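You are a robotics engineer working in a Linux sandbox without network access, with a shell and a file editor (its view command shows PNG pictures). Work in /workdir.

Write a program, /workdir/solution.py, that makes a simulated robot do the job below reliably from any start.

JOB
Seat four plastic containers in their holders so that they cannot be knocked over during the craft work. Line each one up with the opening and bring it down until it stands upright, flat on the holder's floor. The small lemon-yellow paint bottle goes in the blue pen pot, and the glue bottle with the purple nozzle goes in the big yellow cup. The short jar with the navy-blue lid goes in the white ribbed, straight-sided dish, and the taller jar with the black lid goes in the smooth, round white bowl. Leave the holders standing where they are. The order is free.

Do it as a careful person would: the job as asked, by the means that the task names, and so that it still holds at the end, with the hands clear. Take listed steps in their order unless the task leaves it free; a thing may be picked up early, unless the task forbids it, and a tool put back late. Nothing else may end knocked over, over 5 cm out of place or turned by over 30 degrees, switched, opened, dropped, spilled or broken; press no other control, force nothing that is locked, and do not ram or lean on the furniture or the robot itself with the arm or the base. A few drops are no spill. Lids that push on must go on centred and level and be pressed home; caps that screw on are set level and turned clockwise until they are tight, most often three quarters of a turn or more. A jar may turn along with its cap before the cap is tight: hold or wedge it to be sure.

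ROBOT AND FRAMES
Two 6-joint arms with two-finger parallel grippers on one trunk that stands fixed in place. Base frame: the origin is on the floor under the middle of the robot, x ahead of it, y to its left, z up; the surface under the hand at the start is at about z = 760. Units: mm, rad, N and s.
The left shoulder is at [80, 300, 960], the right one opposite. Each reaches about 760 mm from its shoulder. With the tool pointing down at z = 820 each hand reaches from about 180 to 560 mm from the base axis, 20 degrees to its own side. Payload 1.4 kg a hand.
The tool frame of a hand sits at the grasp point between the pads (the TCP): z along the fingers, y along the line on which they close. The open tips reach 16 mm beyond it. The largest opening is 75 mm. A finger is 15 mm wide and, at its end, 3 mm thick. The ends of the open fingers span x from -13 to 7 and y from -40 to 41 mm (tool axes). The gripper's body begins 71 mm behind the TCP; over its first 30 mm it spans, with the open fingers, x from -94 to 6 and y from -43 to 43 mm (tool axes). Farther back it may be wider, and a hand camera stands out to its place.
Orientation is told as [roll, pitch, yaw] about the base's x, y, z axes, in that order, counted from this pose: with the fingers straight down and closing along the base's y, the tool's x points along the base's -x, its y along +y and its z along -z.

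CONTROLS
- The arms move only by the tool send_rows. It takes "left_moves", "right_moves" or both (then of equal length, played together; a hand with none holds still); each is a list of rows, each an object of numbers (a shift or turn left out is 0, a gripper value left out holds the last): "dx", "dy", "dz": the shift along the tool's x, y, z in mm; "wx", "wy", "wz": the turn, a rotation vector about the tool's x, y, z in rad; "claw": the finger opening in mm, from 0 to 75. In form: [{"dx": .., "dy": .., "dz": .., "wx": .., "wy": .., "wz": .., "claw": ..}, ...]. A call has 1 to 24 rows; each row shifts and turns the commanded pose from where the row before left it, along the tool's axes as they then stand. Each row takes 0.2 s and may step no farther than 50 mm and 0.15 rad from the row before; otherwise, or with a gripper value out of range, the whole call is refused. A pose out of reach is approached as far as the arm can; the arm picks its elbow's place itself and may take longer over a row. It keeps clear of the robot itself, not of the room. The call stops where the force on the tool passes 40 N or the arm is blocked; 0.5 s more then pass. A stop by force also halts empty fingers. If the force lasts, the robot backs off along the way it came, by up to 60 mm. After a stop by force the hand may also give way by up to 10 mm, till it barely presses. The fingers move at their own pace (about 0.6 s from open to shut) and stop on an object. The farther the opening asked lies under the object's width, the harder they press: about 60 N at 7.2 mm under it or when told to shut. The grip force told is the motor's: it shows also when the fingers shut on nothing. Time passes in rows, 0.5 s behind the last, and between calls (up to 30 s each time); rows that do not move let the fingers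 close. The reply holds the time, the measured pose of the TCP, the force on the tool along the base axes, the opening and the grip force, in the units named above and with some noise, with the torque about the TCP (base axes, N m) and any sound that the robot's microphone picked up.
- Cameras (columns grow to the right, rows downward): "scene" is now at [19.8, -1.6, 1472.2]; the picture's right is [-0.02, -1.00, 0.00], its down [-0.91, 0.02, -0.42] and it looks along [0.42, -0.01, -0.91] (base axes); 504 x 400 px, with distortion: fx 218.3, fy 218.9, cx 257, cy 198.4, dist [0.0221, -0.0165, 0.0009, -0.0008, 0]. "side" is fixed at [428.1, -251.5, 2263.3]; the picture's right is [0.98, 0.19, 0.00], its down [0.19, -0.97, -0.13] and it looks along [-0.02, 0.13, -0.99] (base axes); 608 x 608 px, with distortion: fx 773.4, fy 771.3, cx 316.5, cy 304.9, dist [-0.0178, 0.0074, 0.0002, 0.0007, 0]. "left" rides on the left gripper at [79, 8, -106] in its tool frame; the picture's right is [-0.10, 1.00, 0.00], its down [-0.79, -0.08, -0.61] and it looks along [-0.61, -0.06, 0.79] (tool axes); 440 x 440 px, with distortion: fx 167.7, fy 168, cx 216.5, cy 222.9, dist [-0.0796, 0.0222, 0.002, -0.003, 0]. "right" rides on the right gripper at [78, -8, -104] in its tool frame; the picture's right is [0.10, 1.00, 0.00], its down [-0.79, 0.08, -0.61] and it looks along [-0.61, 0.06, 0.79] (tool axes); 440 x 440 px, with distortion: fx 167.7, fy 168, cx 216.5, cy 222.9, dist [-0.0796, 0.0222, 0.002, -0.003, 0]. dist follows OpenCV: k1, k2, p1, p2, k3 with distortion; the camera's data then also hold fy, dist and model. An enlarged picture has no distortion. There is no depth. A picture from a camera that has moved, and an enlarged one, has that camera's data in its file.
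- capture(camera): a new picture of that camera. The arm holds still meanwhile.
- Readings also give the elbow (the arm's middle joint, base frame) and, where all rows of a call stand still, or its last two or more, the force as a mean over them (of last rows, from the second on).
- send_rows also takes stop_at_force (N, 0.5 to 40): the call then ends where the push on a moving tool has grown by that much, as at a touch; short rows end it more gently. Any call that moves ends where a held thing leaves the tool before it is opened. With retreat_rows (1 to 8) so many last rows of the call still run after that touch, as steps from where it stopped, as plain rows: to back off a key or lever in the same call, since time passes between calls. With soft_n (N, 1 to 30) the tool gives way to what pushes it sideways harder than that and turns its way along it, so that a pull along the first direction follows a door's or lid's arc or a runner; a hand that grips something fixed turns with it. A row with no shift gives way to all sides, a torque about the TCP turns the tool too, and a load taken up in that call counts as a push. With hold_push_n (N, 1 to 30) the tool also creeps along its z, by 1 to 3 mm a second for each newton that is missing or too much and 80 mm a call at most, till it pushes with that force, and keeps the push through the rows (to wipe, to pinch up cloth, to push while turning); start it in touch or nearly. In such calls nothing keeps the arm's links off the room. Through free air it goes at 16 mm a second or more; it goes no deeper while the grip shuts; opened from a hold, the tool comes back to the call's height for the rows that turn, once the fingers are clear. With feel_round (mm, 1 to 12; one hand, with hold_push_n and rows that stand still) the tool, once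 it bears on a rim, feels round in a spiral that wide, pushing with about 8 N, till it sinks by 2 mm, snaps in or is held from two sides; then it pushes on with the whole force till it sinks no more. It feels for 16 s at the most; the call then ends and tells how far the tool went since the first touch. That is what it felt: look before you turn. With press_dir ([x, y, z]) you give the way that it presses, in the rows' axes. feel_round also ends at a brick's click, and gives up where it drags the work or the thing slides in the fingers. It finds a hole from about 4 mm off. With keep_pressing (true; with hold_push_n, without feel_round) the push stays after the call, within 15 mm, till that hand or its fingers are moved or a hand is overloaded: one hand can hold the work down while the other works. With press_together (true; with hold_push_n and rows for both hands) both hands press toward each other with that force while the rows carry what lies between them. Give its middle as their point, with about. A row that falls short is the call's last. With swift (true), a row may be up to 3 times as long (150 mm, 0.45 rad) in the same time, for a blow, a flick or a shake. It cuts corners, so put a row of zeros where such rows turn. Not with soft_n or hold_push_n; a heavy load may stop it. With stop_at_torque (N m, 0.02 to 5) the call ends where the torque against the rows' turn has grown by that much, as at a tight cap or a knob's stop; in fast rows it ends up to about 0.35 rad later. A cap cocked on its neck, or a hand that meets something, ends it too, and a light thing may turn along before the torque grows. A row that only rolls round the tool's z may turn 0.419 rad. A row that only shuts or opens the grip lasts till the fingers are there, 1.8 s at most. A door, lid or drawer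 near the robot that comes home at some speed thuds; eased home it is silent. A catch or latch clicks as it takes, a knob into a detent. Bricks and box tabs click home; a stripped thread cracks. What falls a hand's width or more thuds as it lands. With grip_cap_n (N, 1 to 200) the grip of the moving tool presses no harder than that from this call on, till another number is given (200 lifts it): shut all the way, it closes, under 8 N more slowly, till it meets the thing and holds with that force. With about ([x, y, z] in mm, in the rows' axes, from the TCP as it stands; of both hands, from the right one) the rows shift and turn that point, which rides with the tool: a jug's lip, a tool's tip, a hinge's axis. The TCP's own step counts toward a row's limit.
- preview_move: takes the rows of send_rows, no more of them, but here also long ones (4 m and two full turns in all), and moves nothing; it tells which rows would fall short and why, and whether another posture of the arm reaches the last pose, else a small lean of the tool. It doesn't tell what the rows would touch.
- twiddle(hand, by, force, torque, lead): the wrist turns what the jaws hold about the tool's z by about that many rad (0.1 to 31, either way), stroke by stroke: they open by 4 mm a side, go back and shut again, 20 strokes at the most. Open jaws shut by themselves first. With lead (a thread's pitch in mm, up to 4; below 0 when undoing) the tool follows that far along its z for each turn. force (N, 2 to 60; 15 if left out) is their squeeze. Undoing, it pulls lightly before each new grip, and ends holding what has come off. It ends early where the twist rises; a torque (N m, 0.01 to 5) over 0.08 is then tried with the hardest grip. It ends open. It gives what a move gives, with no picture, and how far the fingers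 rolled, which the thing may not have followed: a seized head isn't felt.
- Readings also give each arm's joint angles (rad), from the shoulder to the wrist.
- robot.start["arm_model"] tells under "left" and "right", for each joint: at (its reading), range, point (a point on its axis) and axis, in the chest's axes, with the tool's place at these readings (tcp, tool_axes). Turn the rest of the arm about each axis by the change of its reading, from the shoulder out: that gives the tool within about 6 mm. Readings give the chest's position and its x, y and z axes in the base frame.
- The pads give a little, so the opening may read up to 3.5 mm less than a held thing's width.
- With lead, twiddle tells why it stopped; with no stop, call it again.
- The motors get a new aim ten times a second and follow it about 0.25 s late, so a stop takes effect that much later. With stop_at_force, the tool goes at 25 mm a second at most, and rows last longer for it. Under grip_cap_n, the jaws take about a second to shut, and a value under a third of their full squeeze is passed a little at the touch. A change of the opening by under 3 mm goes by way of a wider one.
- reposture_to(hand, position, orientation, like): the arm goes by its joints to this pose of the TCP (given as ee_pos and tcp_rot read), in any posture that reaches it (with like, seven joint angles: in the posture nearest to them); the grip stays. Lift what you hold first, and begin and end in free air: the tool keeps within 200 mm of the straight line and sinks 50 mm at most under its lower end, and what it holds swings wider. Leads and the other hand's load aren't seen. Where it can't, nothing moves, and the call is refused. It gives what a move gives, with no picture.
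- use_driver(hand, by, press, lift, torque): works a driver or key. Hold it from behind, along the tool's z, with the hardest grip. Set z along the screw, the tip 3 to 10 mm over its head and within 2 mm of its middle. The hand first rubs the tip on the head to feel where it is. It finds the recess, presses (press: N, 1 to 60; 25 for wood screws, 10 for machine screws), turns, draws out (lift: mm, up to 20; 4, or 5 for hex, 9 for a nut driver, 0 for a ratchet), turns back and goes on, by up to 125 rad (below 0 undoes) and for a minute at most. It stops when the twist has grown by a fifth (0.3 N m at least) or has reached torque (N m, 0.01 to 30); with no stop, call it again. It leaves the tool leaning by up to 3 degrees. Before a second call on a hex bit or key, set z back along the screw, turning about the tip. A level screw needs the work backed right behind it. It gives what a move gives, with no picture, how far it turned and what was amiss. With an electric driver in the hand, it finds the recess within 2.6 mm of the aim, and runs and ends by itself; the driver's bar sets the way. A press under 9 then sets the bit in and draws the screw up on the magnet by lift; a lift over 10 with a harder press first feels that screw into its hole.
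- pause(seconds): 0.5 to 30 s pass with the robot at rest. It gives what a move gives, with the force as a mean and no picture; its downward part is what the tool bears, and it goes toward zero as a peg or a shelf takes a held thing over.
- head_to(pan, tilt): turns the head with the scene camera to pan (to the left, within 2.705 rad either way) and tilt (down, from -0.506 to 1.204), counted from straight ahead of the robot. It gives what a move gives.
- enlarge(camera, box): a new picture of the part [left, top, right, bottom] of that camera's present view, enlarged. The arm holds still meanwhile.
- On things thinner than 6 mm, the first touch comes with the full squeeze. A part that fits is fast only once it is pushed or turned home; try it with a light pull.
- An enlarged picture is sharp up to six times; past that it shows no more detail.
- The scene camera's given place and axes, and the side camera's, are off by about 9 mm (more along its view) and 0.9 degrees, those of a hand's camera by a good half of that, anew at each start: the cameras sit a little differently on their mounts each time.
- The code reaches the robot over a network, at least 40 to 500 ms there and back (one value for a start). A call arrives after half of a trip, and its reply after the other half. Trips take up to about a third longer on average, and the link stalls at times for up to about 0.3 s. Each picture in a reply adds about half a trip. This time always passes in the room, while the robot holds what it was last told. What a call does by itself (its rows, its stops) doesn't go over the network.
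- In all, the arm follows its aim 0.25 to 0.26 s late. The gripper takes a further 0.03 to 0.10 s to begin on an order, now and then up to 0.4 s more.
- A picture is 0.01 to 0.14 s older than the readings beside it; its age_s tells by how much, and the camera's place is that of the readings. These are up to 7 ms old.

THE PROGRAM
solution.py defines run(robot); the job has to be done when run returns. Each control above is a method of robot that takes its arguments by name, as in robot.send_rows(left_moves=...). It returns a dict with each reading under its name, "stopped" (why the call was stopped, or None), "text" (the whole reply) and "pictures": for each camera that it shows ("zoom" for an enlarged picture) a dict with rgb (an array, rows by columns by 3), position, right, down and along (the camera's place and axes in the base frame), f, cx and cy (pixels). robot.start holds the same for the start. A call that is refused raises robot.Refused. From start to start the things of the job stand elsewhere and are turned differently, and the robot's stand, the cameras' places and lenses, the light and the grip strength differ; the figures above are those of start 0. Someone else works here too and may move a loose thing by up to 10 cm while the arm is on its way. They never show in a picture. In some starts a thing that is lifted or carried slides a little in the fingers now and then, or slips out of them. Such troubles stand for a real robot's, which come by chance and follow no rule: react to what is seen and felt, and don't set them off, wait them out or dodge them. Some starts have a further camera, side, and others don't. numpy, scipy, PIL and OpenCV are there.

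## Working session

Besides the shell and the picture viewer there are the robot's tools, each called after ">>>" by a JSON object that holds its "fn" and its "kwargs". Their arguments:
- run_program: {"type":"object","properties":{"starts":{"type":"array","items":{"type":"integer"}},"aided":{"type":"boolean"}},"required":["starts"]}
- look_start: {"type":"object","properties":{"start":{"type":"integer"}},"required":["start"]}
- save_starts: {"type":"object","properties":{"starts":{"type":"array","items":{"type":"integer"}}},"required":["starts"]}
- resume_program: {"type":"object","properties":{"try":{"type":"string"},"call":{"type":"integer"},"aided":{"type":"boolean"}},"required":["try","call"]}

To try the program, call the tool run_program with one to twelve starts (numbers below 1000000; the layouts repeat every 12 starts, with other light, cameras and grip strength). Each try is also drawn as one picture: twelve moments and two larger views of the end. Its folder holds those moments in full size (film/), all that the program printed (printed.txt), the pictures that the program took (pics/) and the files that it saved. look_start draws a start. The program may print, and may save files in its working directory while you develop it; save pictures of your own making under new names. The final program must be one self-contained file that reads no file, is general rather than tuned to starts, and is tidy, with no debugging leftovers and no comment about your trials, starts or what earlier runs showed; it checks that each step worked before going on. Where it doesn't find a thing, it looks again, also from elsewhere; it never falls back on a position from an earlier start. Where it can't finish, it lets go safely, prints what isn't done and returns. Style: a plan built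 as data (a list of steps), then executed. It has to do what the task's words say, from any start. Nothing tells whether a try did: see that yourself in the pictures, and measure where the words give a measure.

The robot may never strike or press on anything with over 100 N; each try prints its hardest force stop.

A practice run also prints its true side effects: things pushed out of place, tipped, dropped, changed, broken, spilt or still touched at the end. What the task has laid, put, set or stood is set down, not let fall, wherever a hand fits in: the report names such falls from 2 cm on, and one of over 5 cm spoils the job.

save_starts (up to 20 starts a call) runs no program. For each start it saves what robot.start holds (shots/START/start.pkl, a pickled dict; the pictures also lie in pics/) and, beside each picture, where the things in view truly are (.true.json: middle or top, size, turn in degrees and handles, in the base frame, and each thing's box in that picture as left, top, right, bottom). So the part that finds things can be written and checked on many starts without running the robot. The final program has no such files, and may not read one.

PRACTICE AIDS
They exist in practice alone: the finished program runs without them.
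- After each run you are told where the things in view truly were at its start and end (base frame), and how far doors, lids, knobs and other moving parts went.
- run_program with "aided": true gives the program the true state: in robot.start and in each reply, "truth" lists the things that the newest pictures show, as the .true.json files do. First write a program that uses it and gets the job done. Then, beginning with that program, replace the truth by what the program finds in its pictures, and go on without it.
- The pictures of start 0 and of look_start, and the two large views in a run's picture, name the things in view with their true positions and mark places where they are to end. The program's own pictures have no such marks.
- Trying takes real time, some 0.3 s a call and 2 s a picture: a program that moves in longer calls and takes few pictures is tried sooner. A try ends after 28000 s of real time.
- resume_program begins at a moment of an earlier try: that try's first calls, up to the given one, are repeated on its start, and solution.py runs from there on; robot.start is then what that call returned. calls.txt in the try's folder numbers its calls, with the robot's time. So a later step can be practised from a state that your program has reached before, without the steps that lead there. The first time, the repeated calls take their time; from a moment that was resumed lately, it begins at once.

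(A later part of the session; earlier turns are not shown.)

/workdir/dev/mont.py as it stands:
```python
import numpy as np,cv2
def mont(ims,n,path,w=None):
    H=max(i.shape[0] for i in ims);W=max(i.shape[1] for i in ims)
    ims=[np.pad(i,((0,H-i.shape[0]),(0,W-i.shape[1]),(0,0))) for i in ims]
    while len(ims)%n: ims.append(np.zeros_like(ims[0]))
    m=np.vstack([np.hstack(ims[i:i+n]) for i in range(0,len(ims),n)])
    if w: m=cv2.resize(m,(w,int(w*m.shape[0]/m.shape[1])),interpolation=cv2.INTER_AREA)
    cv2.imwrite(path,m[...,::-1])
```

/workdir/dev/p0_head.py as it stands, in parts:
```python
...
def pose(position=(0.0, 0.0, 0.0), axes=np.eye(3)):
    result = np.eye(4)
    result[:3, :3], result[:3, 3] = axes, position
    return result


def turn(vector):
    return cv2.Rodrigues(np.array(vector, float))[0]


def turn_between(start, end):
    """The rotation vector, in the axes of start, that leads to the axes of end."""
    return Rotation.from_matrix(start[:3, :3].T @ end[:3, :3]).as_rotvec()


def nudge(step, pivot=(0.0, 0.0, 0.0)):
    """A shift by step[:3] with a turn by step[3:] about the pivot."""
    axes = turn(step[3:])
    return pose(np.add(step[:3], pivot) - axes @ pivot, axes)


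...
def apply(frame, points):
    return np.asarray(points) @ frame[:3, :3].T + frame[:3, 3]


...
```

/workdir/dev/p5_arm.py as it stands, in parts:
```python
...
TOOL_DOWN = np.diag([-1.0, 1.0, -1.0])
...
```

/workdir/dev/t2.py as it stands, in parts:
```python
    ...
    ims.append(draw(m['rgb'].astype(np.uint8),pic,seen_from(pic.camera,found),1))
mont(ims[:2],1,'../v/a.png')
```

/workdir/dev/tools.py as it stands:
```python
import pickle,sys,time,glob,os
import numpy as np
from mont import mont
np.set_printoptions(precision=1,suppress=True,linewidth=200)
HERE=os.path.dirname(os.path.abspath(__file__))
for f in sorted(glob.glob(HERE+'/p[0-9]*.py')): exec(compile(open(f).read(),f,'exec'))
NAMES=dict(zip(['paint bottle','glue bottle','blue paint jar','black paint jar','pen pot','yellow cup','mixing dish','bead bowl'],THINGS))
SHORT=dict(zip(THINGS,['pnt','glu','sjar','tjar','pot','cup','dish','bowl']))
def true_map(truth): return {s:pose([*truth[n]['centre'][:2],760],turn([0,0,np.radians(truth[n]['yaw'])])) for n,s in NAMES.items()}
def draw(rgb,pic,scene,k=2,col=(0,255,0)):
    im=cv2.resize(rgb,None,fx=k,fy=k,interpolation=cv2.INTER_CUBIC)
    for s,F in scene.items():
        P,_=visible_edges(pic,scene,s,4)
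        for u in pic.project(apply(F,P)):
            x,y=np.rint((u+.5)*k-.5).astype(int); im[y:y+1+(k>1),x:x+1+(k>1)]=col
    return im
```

View /workdir/v/a.png

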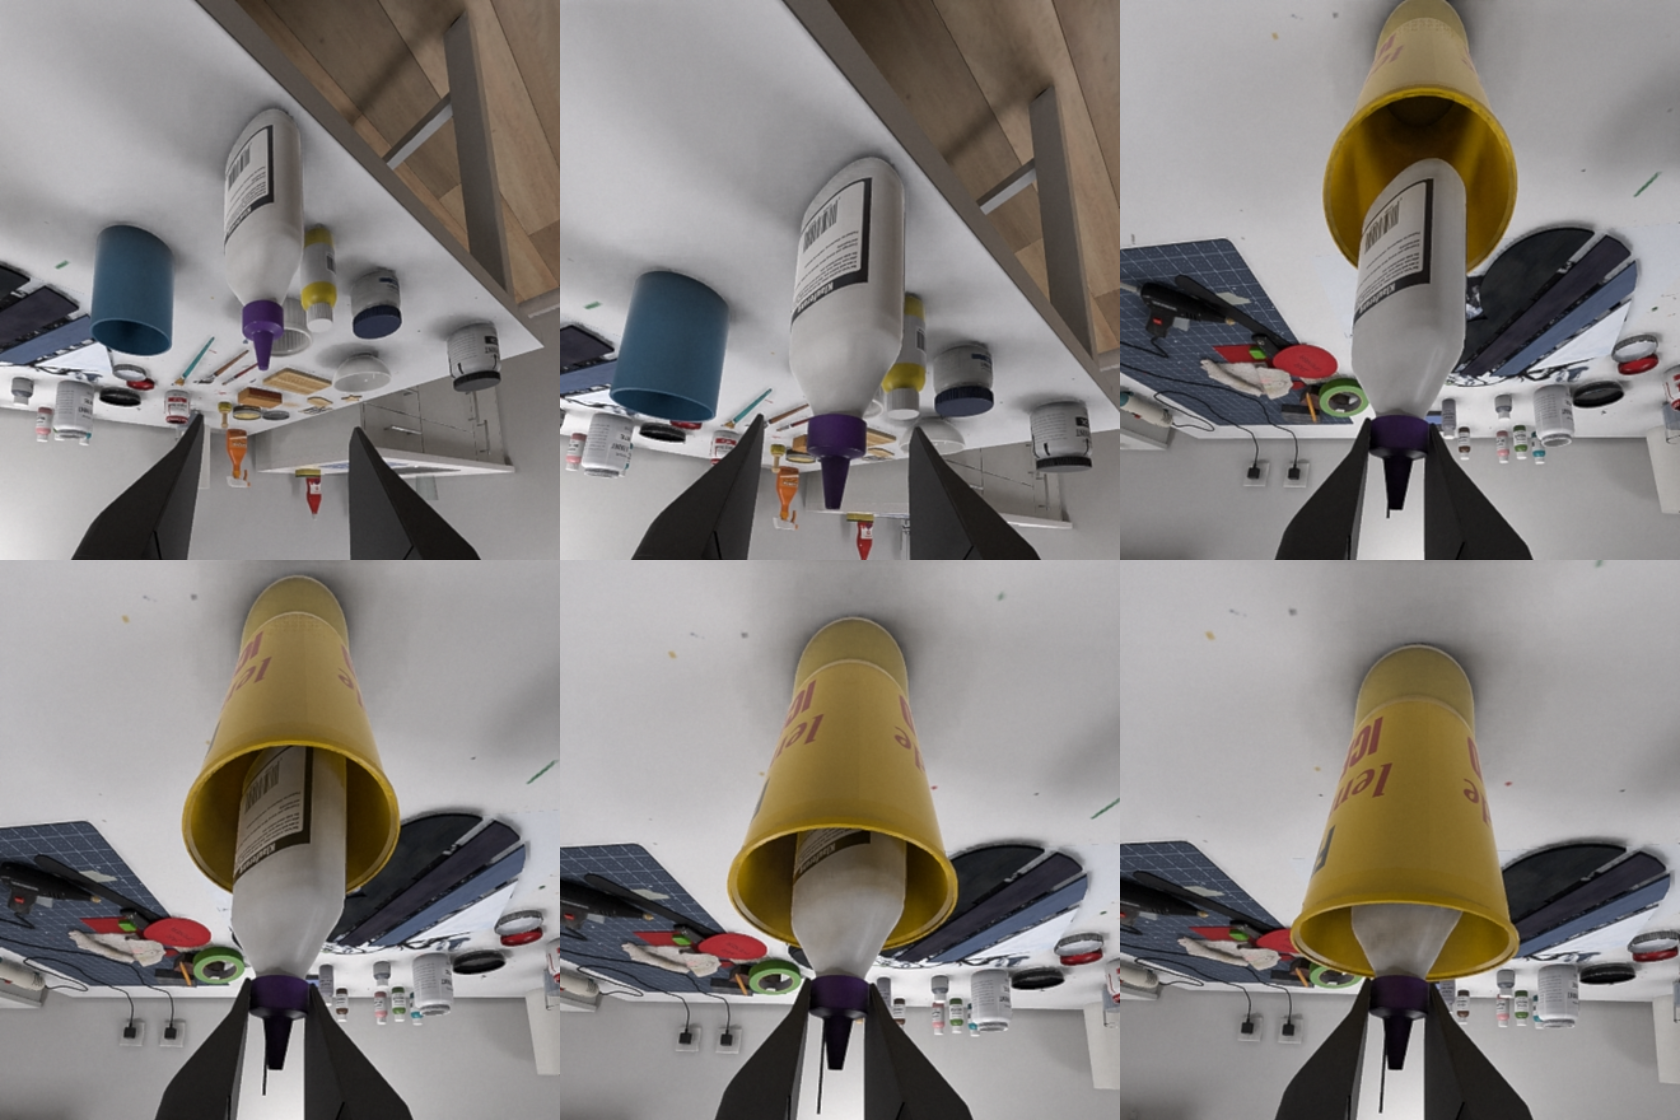

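```bash
cd /workdir/dev; python3 -c "
from tools import *
st,L,F=pickle.load(open('/workdir/runs/006_start0/log.pkl','rb'))
def rd(r): return pose(r['right_ee_pos'],Rotation.from_euler('xyz',r['right_tcp_rot']).as_matrix()@TOOL_DOWN)
aim=rd(st)
for i,(n,k,r) in enumerate(L):
    if n=='send_rows' and 'right_moves' in k:
        for m in k['right_moves']:
            aim=aim@pose([m.get(a,0) for a in ('dx','dy','dz')],turn([m.get(a,0) for a in ('wx','wy','wz')]))
        R=rd(r)
        print(i+1,len(k['right_moves']),aim[:3,3],R[:3,3],(aim-R)[:3,3],np.degrees(turn_between(R,aim)),r['right_contact_force'],r['right_moment'],r['right_joint angles'],r['stopped'])
print(L[62][2]['text'])
print(st['arm_model']['right'])
"
```

```text
3 19 [ 177.9 -531.7 1040. ] [ 178.6 -531.8 1039.8] [-0.7  0.1  0.2] [-0.3 -0.5 -0.4] [2.0, 0.2, 2.2] [0.04, 0.07, -0.08] [-1.096, -0.396, 0.0, 1.965, 0.981, 1.578, 0.01] None
17 20 [ 350.3 -105.1  988.4] [ 348.4 -104.2  993.6] [ 1.9 -0.9 -5.2] [0.2 0.5 0.3] [-0.6, -0.3, 2.6] [-0.07, 0.09, 0.08] [0.597, -0.173, 0.0, 2.044, 0.565, 1.569, 0.0] None
19 14 [398.4 -80.3 931.5] [394.9 -82.1 929.3] [3.5 1.8 2.2] [ 0.2 -0.4 -0.2] [-3.4, -1.0, -0.6] [0.03, 0.06, 0.0] [0.6, 0.127, 0.0, 1.972, 0.421, 1.613, -0.061] None
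21 2 [398.2 -76.5 940.4] [397.6 -77.5 936.3] [0.6 1.  4.1] [ 0.1 -0.3 -0.2] [-1.9, -2.6, -0.8] [0.06, 0.04, -0.04] [0.609, 0.127, 0.0, 1.951, 0.428, 1.618, -0.066] None
23 1 [395.  -76.8 942.3] [396.  -77.2 936.3] [-1.   0.4  6. ] [ 0.  -0.4 -0.3] [2.4, 0.4, -1.8] [0.04, -0.02, 0.0] [0.613, 0.124, 0.0, 1.951, 0.431, 1.618, -0.065] None
25 6 [393.3 -77.4 909.5] [394.6 -77.3 913.3] [-1.3 -0.1 -3.8] [-0.2  0.3 -0.2] [1.6, 0.1, 1.8] [-0.03, 0.06, -0.02] [0.614, 0.136, 0.0, 2.042, 0.314, 1.62, -0.065] None
27 2 [392.8 -78.3 899.2] [393.7 -78.1 902.9] [-0.9 -0.2 -3.7] [-0.1  0.4 -0.1] [1.2, 2.0, 2.8] [-0.11, 0.08, -0.06] [0.613, 0.155, 0.0, 2.059, 0.288, 1.613, -0.068] None
29 2 [392.8 -78.3 899.2] [393.9 -78.3 902.6] [-1.1 -0.  -3.4] [-0.1  0.4 -0.1] [-2.0, -1.7, 1.2] [0.01, 0.03, 0.02] [0.611, 0.157, 0.0, 2.059, 0.288, 1.613, -0.068] None
30 5 [392.8 -78.3 924.2] [383.6 -85.2 905.3] [ 9.2  6.9 18.9] [ 0.1 -3.3  0.1] [0.4, 0.7, -5.3] [0.04, -0.03, -0.01] [0.613, 0.15, 0.0, 2.026, 0.393, 1.613, -0.07] None
32 24 [ 512.  -325.7 1093.9] [ 504.2 -325.2 1082.1] [ 7.8 -0.5 11.8] [ 0.1 -3.   0.2] [-3.2, -0.1, -3.5] [0.0, 0.11, -0.03] [-0.031, 0.391, 0.0, 0.998, 1.176, 1.621, -0.059] None
33 6 [ 517.3 -403.9 1073.9] [ 512.3 -402.5 1053. ] [ 5.  -1.4 20.9] [ 0.2 -4.4  0.4] [8.5, -1.2, 1.4] [0.0, 0.08, -0.03] [-0.199, 0.442, 0.0, 1.045, 1.087, 1.623, -0.058] None
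35 5 [ 512.4 -407.3 1075.3] [ 506.8 -406.4 1055.3] [ 5.6 -0.9 20. ] [-0.  -4.1  0.2] [8.5, -1.8, 2.5] [-0.01, 0.11, -0.11] [-0.229, 0.333, 0.0, 1.22, 0.946, 1.569, -0.051] None
37 2 [ 513.2 -402.3 1076.9] [ 507.2 -403.9 1055.4] [ 6.   1.6 21.5] [ 0.1 -3.9 -0.1] [2.3, -0.7, -3.1] [0.03, 0.01, -0.02] [-0.218, 0.335, 0.0, 1.216, 0.949, 1.583, -0.054] None
39 2 [ 515.2 -396.6 1078. ] [ 508.  -396.6 1062.7] [ 7.2 -0.  15.3] [ 0.3 -3.4 -0. ] [-10.5, 0.5, -8.7] [-0.01, -0.06, 0.05] [-0.195, 0.34, 0.0, 1.18, 0.979, 1.602, -0.054] None
41 2 [ 517.2 -398.  1072.2] [ 509.5 -397.4 1059.3] [ 7.7 -0.6 12.9] [ 0.3 -3.   0. ] [1.5, -0.2, -0.2] [0.01, 0.08, -0.03] [-0.194, 0.34, 0.0, 1.196, 0.962, 1.613, -0.054] None
43 10 [ 517.9 -398.5 1014.1] [ 509.9 -397.5  994.4] [ 8.  -1.  19.7] [ 0.4 -3.9 -0. ] [6.7, -2.1, 0.2] [0.04, 0.12, -0.04] [-0.194, 0.318, 0.0, 1.48, 0.716, 1.613, -0.054] None
45 2 [ 519.  -395.8 1022.6] [ 510.1 -394.5  998.2] [ 8.9 -1.3 24.4] [ 0.4 -4.5  0.1] [2.1, -1.2, -4.9] [-0.01, -0.05, 0.01] [-0.18, 0.316, 0.0, 1.468, 0.73, 1.635, -0.054] None
47 1 [ 519.8 -395.9 1023. ] [ 510.9 -395.3  999.3] [ 8.9 -0.6 23.7] [ 0.3 -4.5  0.1] [-4.2, 0.0, -7.5] [0.05, 0.01, 0.02] [-0.18, 0.318, 0.0, 1.463, 0.73, 1.635, -0.054] None
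49 2 [ 519.3 -395.3 1023.1] [ 510.3 -394.1 1006.9] [ 9.  -1.2 16.2] [ 0.4 -3.2  0.1] [-3.3, 0.3, -4.8] [-0.01, -0.05, 0.03] [-0.178, 0.318, 0.0, 1.431, 0.764, 1.634, -0.054] None
51 1 [ 519.2 -395.9 1018.9] [ 511.1 -394.4 1007.2] [ 8.1 -1.5 11.7] [ 0.4 -3.   0.1] [1.2, 0.5, -1.0] [0.0, 0.09, 0.02] [-0.178, 0.318, 0.0, 1.431, 0.759, 1.634, -0.054] None
53 9 [ 518.1 -396.4  969.5] [ 508.3 -394.5  958.7] [ 9.8 -1.9 10.8] [ 0.3 -3.3  0. ] [1.1, -0.8, 0.3] [0.02, 0.1, 0.0] [-0.18, 0.316, 0.0, 1.627, 0.569, 1.634, -0.054] None
55 1 [ 519.7 -397.4  969. ] [ 509.3 -395.   957.1] [10.4 -2.4 11.9] [ 0.2 -3.3  0.1] [-0.1, 0.0, -1.0] [0.0, 0.12, 0.02] [-0.18, 0.316, 0.0, 1.635, 0.555, 1.635, -0.054] None
57 1 [ 520.3 -397.9  970.2] [ 509.1 -395.4  957. ] [11.2 -2.5 13.2] [-0.  -3.5  0.1] [-1.1, 0.8, -2.8] [-0.01, 0.11, -0.02] [-0.182, 0.316, 0.0, 1.635, 0.555, 1.635, -0.054] None
59 1 [ 521.1 -398.6  971.6] [ 509.8 -395.4  957.2] [11.3 -3.2 14.4] [ 0.3 -3.5  0.2] [-1.7, 0.9, -2.7] [-0.01, 0.06, -0.05] [-0.185, 0.316, 0.0, 1.635, 0.552, 1.623, -0.058] None
61 1 [ 521.2 -399.5  972.4] [ 509.7 -395.9  957.1] [11.5 -3.6 15.3] [ 0.6 -3.5  0.3] [-1.8, 1.5, -2.6] [0.0, 0.09, -0.06] [-0.185, 0.316, 0.0, 1.635, 0.552, 1.623, -0.058] None
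63 8 [ 521.6 -400.1  928.4] [ 519.9 -398.1  932.9] [ 1.7 -2.  -4.5] [ 0.5 -0.3  0.1] [-2.2, 1.3, 3.3] [0.08, 0.22, 0.06] [-0.185, 0.332, 0.0, 1.738, 0.375, 1.628, -0.054] None
clock: 91.5
left_ee_pos: [177.7, 531.2, 1041.2]
left_tcp_rot: [-0.002, -0.595, 1.098]
left_contact_force: [-0.1, -0.1, 0.6]
left_moment: [0.0, 0.02, -0.04]
left_opening: 75.0
left_grasp_force: 0.1
left_joint angles: [-1.101, -0.403, 0.0, 1.965, 0.983, 1.567, -0.003]
left_elbow: [22.0, 225.2, 1203.0]
right_ee_pos: [519.9, -398.1, 932.9]
right_tcp_rot: [-0.101, -0.693, -0.115]
right_contact_force: [-2.2, 1.3, 3.3]
right_moment: [0.08, 0.22, 0.06]
right_opening: 28.8
right_grasp_force: 59.6
right_joint angles: [-0.185, 0.332, 0.0, 1.738, 0.375, 1.628, -0.054]
right_elbow: [163.9, -319.2, 1210.0]
right joints allow a turn about the tool's z of: [2.094, -1.92]
chest position: [0.0, 0.0, 960.0]
chest axes: [[1.0, 0.0, 0.0001], [0.0, 1.0, 0.0], [-0.0001, 0.0, 1.0]]
head pan, tilt: [-0.353, 0.998]
{'at': [0.00314, 0.46932, 0.0, 1.62996, 1.05523, 1.56591, -0.00593], 'range': [[-2.58309, 3.01942], [-1.53589, 2.05949], [0.0, 0.0], [0.03491, 3.05433], [-1.53589, 1.53589], [0.03491, 3.10669], [-2.05949, 2.05949]], 'point': [[60.0, -300.0, -40.9], [80.0, -299.9, 0.0], [80.0, -299.9, 0.0], [199.4, -299.5, 235.5], [441.2, -298.8, 163.7], [479.8, -298.7, 89.2], [439.8, -298.6, 54.5]], 'axis': [[0.0, 0.0, 1.0], [-0.0032, 1.0, 0.0], [0.0, 0.0, 0.0], [-0.0032, 1.0, 0.0], [-0.0032, 1.0, 0.0], [-0.9999, -0.0032, 0.0128], [-0.0128, 0.0049, -0.9999]], 'slides': [False, False, False, False, False, False, False], 'tcp': [394.2, -298.4, -76.0], 'tool_axes': [[-0.9999, -0.0092, 0.0128], [-0.0091, 0.9999, 0.005], [-0.0128, 0.0049, -0.9999]]}
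```

```bash
cd /workdir; ls start0 start0/pics; cat start0/pics/000_scene.json; ls pics | head
```

```text
start0:
pics

start0/pics:
000_left.json
000_left.png
000_right.json
000_right.png
000_scene.json
000_scene.png
000_side.json
000_side.png
{"position": [19.8, -1.6, 1472.2], "right": [-0.023, -0.9997, 0.0], "down": [-0.9073, 0.0209, -0.4199], "along": [0.4198, -0.0097, -0.9075], "f": 218.3, "cx": 257.0, "cy": 198.4, "fy": 218.9, "dist": [0.0221, -0.0165, 0.0009, -0.0008, 0], "model": "radial", "age_s": 0.049}
```

```bash
cd /workdir/dev; cat > jt.py <<'E'
from tools import *
def jac(st,name,q):
    m=st['arm_model'][name];T=np.eye(4);P=[];A=[]
    for p,a,d in zip(m['point'],m['axis'],np.array(q)-m['at']):
        if np.linalg.norm(a)<.5: continue
        P.append(apply(T,p));A.append(T[:3,:3]@a)
        T=T@nudge(np.r_[0,0,0,np.array(a)*d],np.array(p))
    t=apply(T,m['tcp']);P=np.array(P);A=np.array(A)
    return np.c_[np.cross(A,t-P),A].T
def rd(r,h): return pose(r[h+'_ee_pos'],Rotation.from_euler('xyz',r[h+'_tcp_rot']).as_matrix()@TOOL_DOWN)
def rows(path):
    d=pickle.load(open(path,'rb'));st,L=d[:2]
    for h in ('left','right'):
        aim=rd(st,h);prev=aim
        for i,(n,k,r) in enumerate(L):
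            if n=='send_rows' and h+'_moves' in k:
                for m in k[h+'_moves']:
                    aim=aim@pose([m.get(a,0) for a in ('dx','dy','dz')],turn([m.get(a,0) for a in ('wx','wy','wz')]))
                R=rd(r,h);J=jac(st,h,r[h+'_joint angles'])
                d=lambda a,b:np.linalg.solve(J,np.r_[(b-a)[:3,3],a[:3,:3]@turn_between(a,b)])
                tau=-J.T@np.r_[np.array(r[h+'_contact_force'])/1000,r[h+'_moment']]
                yield h,i+1,d(prev,R),d(R,aim),tau,r
                prev=R
                if r['stopped'] or 'out of reach' in r['text']: break
if __name__=='__main__':
    np.set_printoptions(formatter={'float':lambda x:'%6.1f'%x})
    for h,i,mv,tr,tau,r in rows(sys.argv[1]): print(h[0],'%3d'%i,np.clip(mv*1000,-999,999),tr*1000,tau*10)
E
python3 jt.py ../runs/006_start0/log.pkl; ls ../runs/003_start3
```

```text
l   1 [-999.0   61.1 -462.0 -125.9 -474.8 -131.9] [  -1.6   -3.4    8.5  -10.1    4.2    6.2] [  -3.9   -3.4   -6.2   -2.3    2.6    0.2]
r   3 [-999.0   47.8 -447.0 -147.5 -460.0 -100.5] [  -4.9   -8.7    7.4   -6.9   -7.1  -10.7] [  -4.1    4.0    8.1    3.1    2.3   -1.2]
r  17 [ 534.1  999.0 -943.7 -565.1 -684.1 -952.7] [  -5.1   11.7    7.4  -11.2    0.4    0.5] [  -1.1    7.6    7.1    0.6    0.6    0.6]
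r  19 [   5.0  316.3 -127.7 -105.6   45.0  -57.7] [   0.5    7.2  -14.5    0.5    3.5   -3.1] [  -4.0   -3.6  -12.3   -8.4    2.2   -0.9]
r  21 [   7.5    0.2  -22.3    7.3    3.1   -6.3] [   2.8   -4.3   -9.3    7.6    3.0   -2.3] [   5.0   -3.8  -11.5   -7.5   -1.5   -0.4]
r  23 [   3.1   -2.9    2.4    2.5    0.8    0.8] [   3.3  -13.2   -6.3   12.4    1.9   -2.8] [   4.0   -6.0    0.3    3.3   -1.3    0.3]
r  25 [   3.0   18.7   82.9 -115.8    3.1    0.7] [   1.1    4.4    8.5   -7.8   -2.1   -3.2] [   3.4    6.8    9.8    4.3   -1.5    0.3]
r  27 [  -2.5   17.9   18.9  -26.6   -5.8   -2.5] [   0.4    7.4    3.8   -3.5   -1.6   -1.7] [  -3.4   10.6   15.0    6.4    0.8   -0.5]
r  29 [  -0.8    0.6    0.6   -1.2   -0.5   -0.7] [   1.2    6.8    3.2   -2.3   -1.1   -1.0] [   1.0    2.9   -4.4   -4.6   -0.3    0.1]
r  30 [   0.8   -3.9  -32.7  101.7    0.0   -0.7] [   0.4  -24.0  -29.4   -4.1   -1.1   -0.3] [  -1.3  -18.6  -14.6   -2.8    1.1   -0.5]
r  32 [-514.0  999.0 -999.0  999.0   77.0  120.6] [  -1.4   -5.4  -21.9  -25.7   -2.1   -0.5] [   1.5  -12.1  -16.3  -11.6   -0.4   -0.2]
r  33 [-158.2   89.2  -13.4  -65.5    6.6    7.5] [  -1.8  -38.2   -1.4  -37.6   -2.4    1.1] [  -3.0   -2.5   16.3   19.9    0.9   -0.2]
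r  35 [ -31.4 -102.3  163.7 -139.7  -54.0    8.8] [  -1.1  -29.0  -11.4  -30.4   -4.3    3.1] [   0.1    1.7   21.2   20.7   -0.6   -0.6]
r  37 [  10.9    1.7   -3.5    4.0   14.3   -2.6] [   6.8  -25.7  -22.6  -20.2    2.3    2.5] [   0.9  -16.1   -7.4    1.7   -0.0   -0.3]
r  39 [  23.3    7.7  -40.7   34.1   20.2    0.1] [   4.6  -14.4  -16.8  -28.0    4.8    1.4] [   7.4  -26.9  -45.1  -31.6   -2.2    0.7]
r  41 [   2.2   -1.0   17.2  -19.8    8.7   -1.3] [   3.6   -8.7  -17.1  -27.5    4.8    1.0] [  -0.3   -3.2    0.8    2.3    0.0   -0.2]
r  43 [  -0.2   11.8  235.4 -232.0   -0.1    0.9] [   3.3  -27.2  -13.3  -27.5    5.7   -0.2] [   3.3   -2.7   14.6   14.3   -1.0    0.0]
r  45 [  15.0   -0.2  -14.2   15.3   23.6    0.7] [   2.2  -32.0  -21.0  -26.0    4.1   -1.4] [   3.3  -21.9  -12.1    0.4   -0.6    0.2]
r  47 [  -1.5    1.2   -4.8    0.5   -0.5   -0.3] [   3.4  -31.8  -18.8  -27.8    3.8    0.3] [   3.8  -31.6  -35.8  -17.2   -0.3   -0.1]
r  49 [   2.5    1.3  -33.2   34.9    0.4    0.3] [   2.8  -10.6  -26.6  -19.0    5.6    0.5] [   1.5  -19.1  -23.4  -11.8   -0.1    0.2]
r  51 [  -0.5    0.7   -0.9   -2.8   -0.4   -0.3] [   1.8  -12.2   -7.6  -33.2    5.3   -0.5] [  -3.6   -5.8   -2.2    0.4    1.3   -0.0]
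r  53 [  -1.2   15.1  173.5 -187.6    0.5    0.6] [   1.3  -13.3   -0.6  -44.7    3.5   -2.3] [   2.5    0.3    3.1    2.0   -0.9    0.3]
r  55 [  -1.1    1.0    7.2  -13.3   -1.5   -1.5] [  -1.0  -11.2   -7.9  -39.2   -0.4   -2.4] [  -0.1   -5.6   -5.0   -2.5    0.0    0.3]
r  57 [  -0.8   -0.3    0.8   -0.4    0.7    1.0] [  -2.7  -11.7  -11.2  -39.1   -5.5   -3.5] [  -2.3  -13.4  -14.2   -6.7    0.8   -0.3]
r  59 [  -3.7    0.2   -0.3   -2.6  -12.0   -3.6] [  -2.0  -10.4  -17.4  -33.1    0.9   -0.7] [  -1.9  -12.5  -14.9   -7.5    0.6   -0.6]
r  61 [  -1.1    0.1    0.3   -0.4   -0.1   -0.1] [  -0.8  -10.4  -20.6  -31.1    6.8    1.5] [  -4.4  -12.4  -15.4   -8.2    1.5   -0.9]
r  63 [   0.6   23.6   96.2 -177.8    4.3    2.9] [  -0.3    8.1   11.1  -25.5    9.0    0.3] [  -4.4   11.9    3.1   -3.4    1.6    0.1]
calls.txt
film
film.png
log.pkl
pics
printed.txt
solution.py
```

```bash
cd /workdir/dev; cat p[0-5]*.py > ../solution.py; cat >> ../solution.py <<'E'
import pickle
def run(robot):
    L=[]
    def rd(r,h='right'): return pose(r[h+'_ee_pos'],Rotation.from_euler('xyz',r[h+'_tcp_rot']).as_matrix()@TOOL_DOWN)
    r=robot.pause(seconds=1); L.append(('pause',{},r))
    print(list(robot.start))
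    A=rd(r)[:3,:3]@turn(np.radians([.3,-3,0]))
    def mv(v,n=1,**k):
        d=A.T@np.array(v,float)/n
        k=dict(right_moves=[dict(dx=float(d[0]),dy=float(d[1]),dz=float(d[2]))]*n,**k)
        L.append(('send_rows',k,robot.send_rows(**k)))
    mv([0,0,-40],4);mv([0,0,0]);mv([0,0,0],5)
    for i in range(20): mv([0,0,-1])
    for i in range(25): mv([0,0,1])
    for i in range(25): mv([0,0,-1])
    for i in range(8): mv([1,0,0])
    for i in range(16): mv([-1,0,0])
    for i in range(8): mv([1,0,0])
    for i in range(8): mv([0,1,0])
    for i in range(16): mv([0,-1,0])
    for i in range(8): mv([0,1,0])
    for n in (1,2,4,8,16):
        mv([0,0,40],n);mv([0,0,0]);mv([0,0,0],5)
        mv([0,0,-40],n);mv([0,0,0]);mv([0,0,0],5)
    pickle.dump(L,open('id.pkl','wb'))
E
```

```text
(no output)
```

>>> {"fn": "resume_program", "kwargs": {"try": "006_start0", "call": 41, "aided": true}}

```text
start 0: the program ran to its end; ended at 226 s after 168 calls; force stops 0; side effects: wood glue is still touched; picture: runs/007_start0/film.png
truly, at the start (base frame, mm): paint bottle middle [423.0, 22.0, 806.0], turned 131.0 degrees; pen pot middle [552.0, -121.0, 809.0], turned 76.0 degrees; blue paint jar middle [430.0, 130.0, 788.0], turned -90.0 degrees; mixing dish middle [549.0, 76.0, 783.0], turned 47.0 degrees; glue bottle middle [390.0, -71.0, 847.0], turned 177.0 degrees; yellow cup middle [514.0, -398.0, 835.0], turned 78.0 degrees; black paint jar middle [408.0, 361.0, 804.0], turned -92.0 degrees; bead bowl middle [575.0, 293.0, 785.0], turned -85.0 degrees; black paint lid middle [408.0, 361.0, 845.0], turned -92.0 degrees; blue paint lid middle [430.0, 130.0, 813.0], turned -90.0 degrees; bottle cap middle [423.0, 22.0, 848.0], turned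 131.0 degrees; small wooden heart middle [679.0, 410.0, 763.0], turned -80.0 degrees; pine plaque middle [730.0, 270.0, 766.0], turned -90.0 degrees; wooden star middle [743.0, 476.0, 763.0], turned -70.0 degrees; fine brush middle [749.0, 141.0, 764.0], turned -2.0 degrees; slatted wooden heart middle [829.0, -218.0, 764.0], turned 154.0 degrees
truly, at the end (base frame, mm): paint bottle middle [423.0, 22.0, 806.0], turned 131.0 degrees; pen pot middle [552.0, -121.0, 809.0], turned 76.0 degrees; blue paint jar middle [430.0, 130.0, 788.0], turned -90.0 degrees; mixing dish middle [549.0, 76.0, 783.0], turned 47.0 degrees; glue bottle middle [514.0, -398.0, 941.0], turned 130.0 degrees; yellow cup middle [514.0, -398.0, 835.0], turned 78.0 degrees; black paint jar middle [408.0, 361.0, 804.0], turned -92.0 degrees; bead bowl middle [575.0, 293.0, 785.0], turned -85.0 degrees; black paint lid middle [408.0, 361.0, 845.0], turned -92.0 degrees; paint-stained paper middle [837.0, -313.0, 760.0], its own corners [[660.0, -81.0, 760.0], [660.0, -545.0, 760.0], [1015.0, -544.0, 760.0], [1015.0, -81.0, 760.0]], 100% lying open; slatted wooden heart middle [829.0, -218.0, 764.0], turned 154.0 degrees
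['stopped', 'text', 'clock', 'left_ee_pos', 'left_tcp_rot', 'left_contact_force', 'left_moment', 'left_opening', 'left_grasp_force', 'left_joint angles', 'left_elbow', 'right_ee_pos', 'right_tcp_rot', 'right_contact_force', 'right_moment', 'right_opening', 'right_grasp_force', 'right_joint angles', 'right_elbow', "right joints allow a turn about the tool's z of", 'chest position', 'chest axes', 'head pan, tilt', 'truth', 'pictures', 'arm_model']
```

```bash
cd /workdir/dev; cat > id1.py <<'E'
from jt import *
import matplotlib; matplotlib.use('Agg'); import matplotlib.pyplot as plt
st,L,_=pickle.load(open('../runs/006_start0/log.pkl','rb'))
L2=pickle.load(open('../runs/007_start0/id.pkl','rb'))
pickle.dump((st,L[:41]+L2),open('/tmp/l.pkl','wb'))
D=[d for d in rows('/tmp/l.pkl') if d[1]>42]
mv=np.cumsum([d[2] for d in D],0)*1000;tr=np.array([d[3] for d in D])*1000
q=np.array([d[5]['right_joint angles'] for d in D])[:,[0,1,3,4,5,6]]*1000
f,a=plt.subplots(9,1,figsize=(18,18))
for j in range(6): a[j].plot(np.clip(mv[:,j]-mv[0,j],-100,100),'.-');a[j].plot(tr[:,j],'.-');a[j].grid()
for j in range(3): a[6+j].plot([d[5]['right_ee_pos'][j] for d in D],'.-');a[6+j].twinx().plot([d[5]['right_contact_force'][j] for d in D],'r.-');a[6+j].grid()
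plt.tight_layout();plt.savefig('../v/a.png',dpi=80)
E
python3 id1.py
```

```text
Traceback (most recent call last):
  File "/workdir/dev/id1.py", line 2, in <module>
    import matplotlib; matplotlib.use('Agg'); import matplotlib.pyplot as plt
    ^^^^^^^^^^^^^^^^^
ModuleNotFoundError: No module named 'matplotlib'
```

View /workdir/v/a.png

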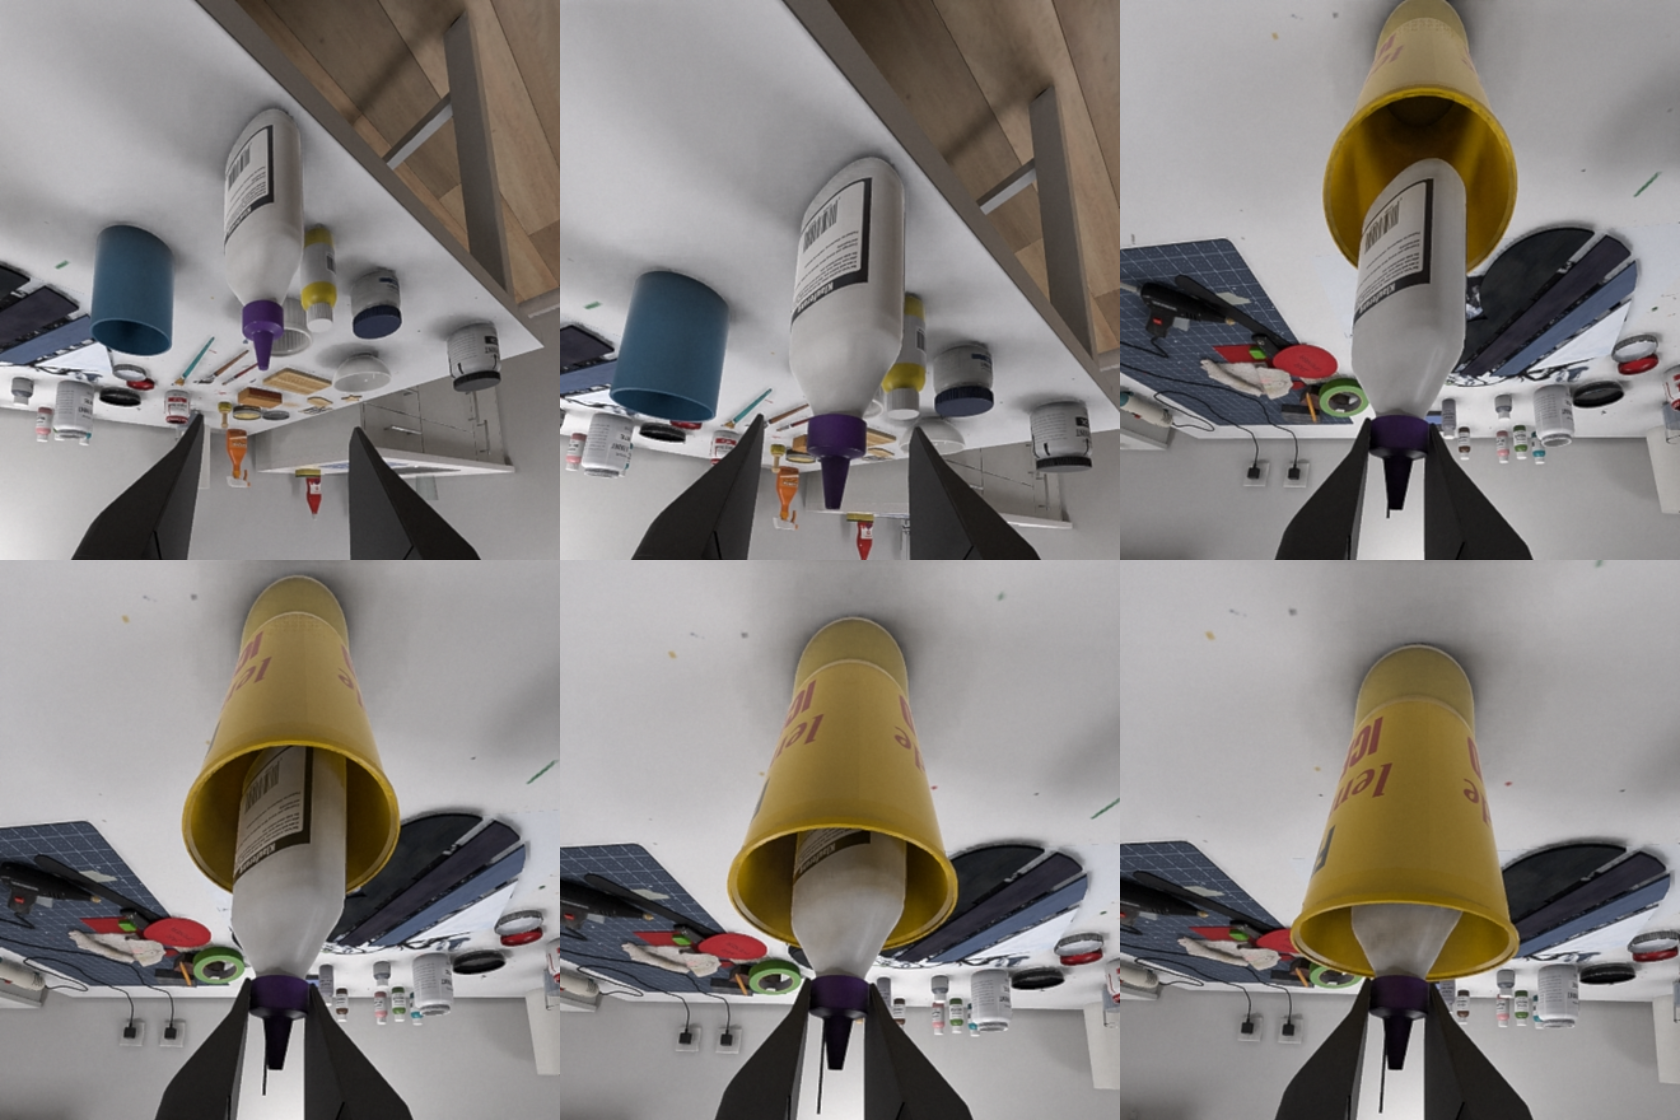

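```bash
cd /workdir/dev; cat > plot.py <<'E'
import numpy as np,cv2
COL=[(200,80,0),(0,120,255),(0,160,0),(0,0,200),(150,0,150)]
def plot(panels,path,W=1400,H=130):
    ims=[]
    for title,series in panels:
        im=np.full((H,W,3),255,np.uint8);a=np.concatenate([np.ravel(s) for s in series]);lo,hi=np.nanmin(a),np.nanmax(a)+1e-9
        Y=lambda v:int(H-6-(v-lo)/(hi-lo)*(H-12));n=max(len(s) for s in series);X=lambda i:int(45+i*(W-55)/max(n-1,1))
        st=10**np.floor(np.log10((hi-lo)/2.5));st*=5 if (hi-lo)/st>14 else 2 if (hi-lo)/st>7 else 1
        for v in np.arange(np.ceil(lo/st)*st,hi,st): cv2.line(im,(40,Y(v)),(W,Y(v)),(225,225,225));cv2.putText(im,'%g'%round(v,3),(0,Y(v)+4),0,.35,(0,0,0))
        for i in range(0,n,10): cv2.line(im,(X(i),0),(X(i),H),(235,235,235));cv2.putText(im,str(i),(X(i),H-2),0,.3,(120,120,120))
        for s,c in zip(series,COL):
            P=[(X(i),Y(v)) for i,v in enumerate(s) if np.isfinite(v)];cv2.polylines(im,[np.array(P)],False,c,1,cv2.LINE_AA)
            for p in P: cv2.circle(im,p,2,c,-1)
        cv2.putText(im,title,(50,12),0,.45,(0,0,0));im[-1]=0;ims.append(im)
    cv2.imwrite(path,np.vstack(ims))
E
cat > id1.py <<'E'
from jt import *
from plot import plot
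st,L,_=pickle.load(open('../runs/006_start0/log.pkl','rb'))
L2=pickle.load(open('../runs/007_start0/id.pkl','rb'))
pickle.dump((st,L[:41]+L2),open('/tmp/l.pkl','wb'))
D=[d for d in rows('/tmp/l.pkl') if d[1]>42]
mv=np.cumsum([d[2] for d in D],0)*1000;tr=np.array([d[3] for d in D])*1000
P=[('j%d pos, trail'%j,[np.clip(mv[:,j]-mv[0,j],-50,50),tr[:,j]]) for j in range(5)]
P+=[('xyz'[j],[[d[5]['right_ee_pos'][j] for d in D]]) for j in range(3)]
P+=[('pitch',[[np.degrees(d[5]['right_tcp_rot'][1]) for d in D]])]
P+=[('F',[[d[5]['right_contact_force'][j] for d in D] for j in range(3)])]
plot(P,'../v/a.png')
E
python3 id1.py
```

```text
(no output)
```

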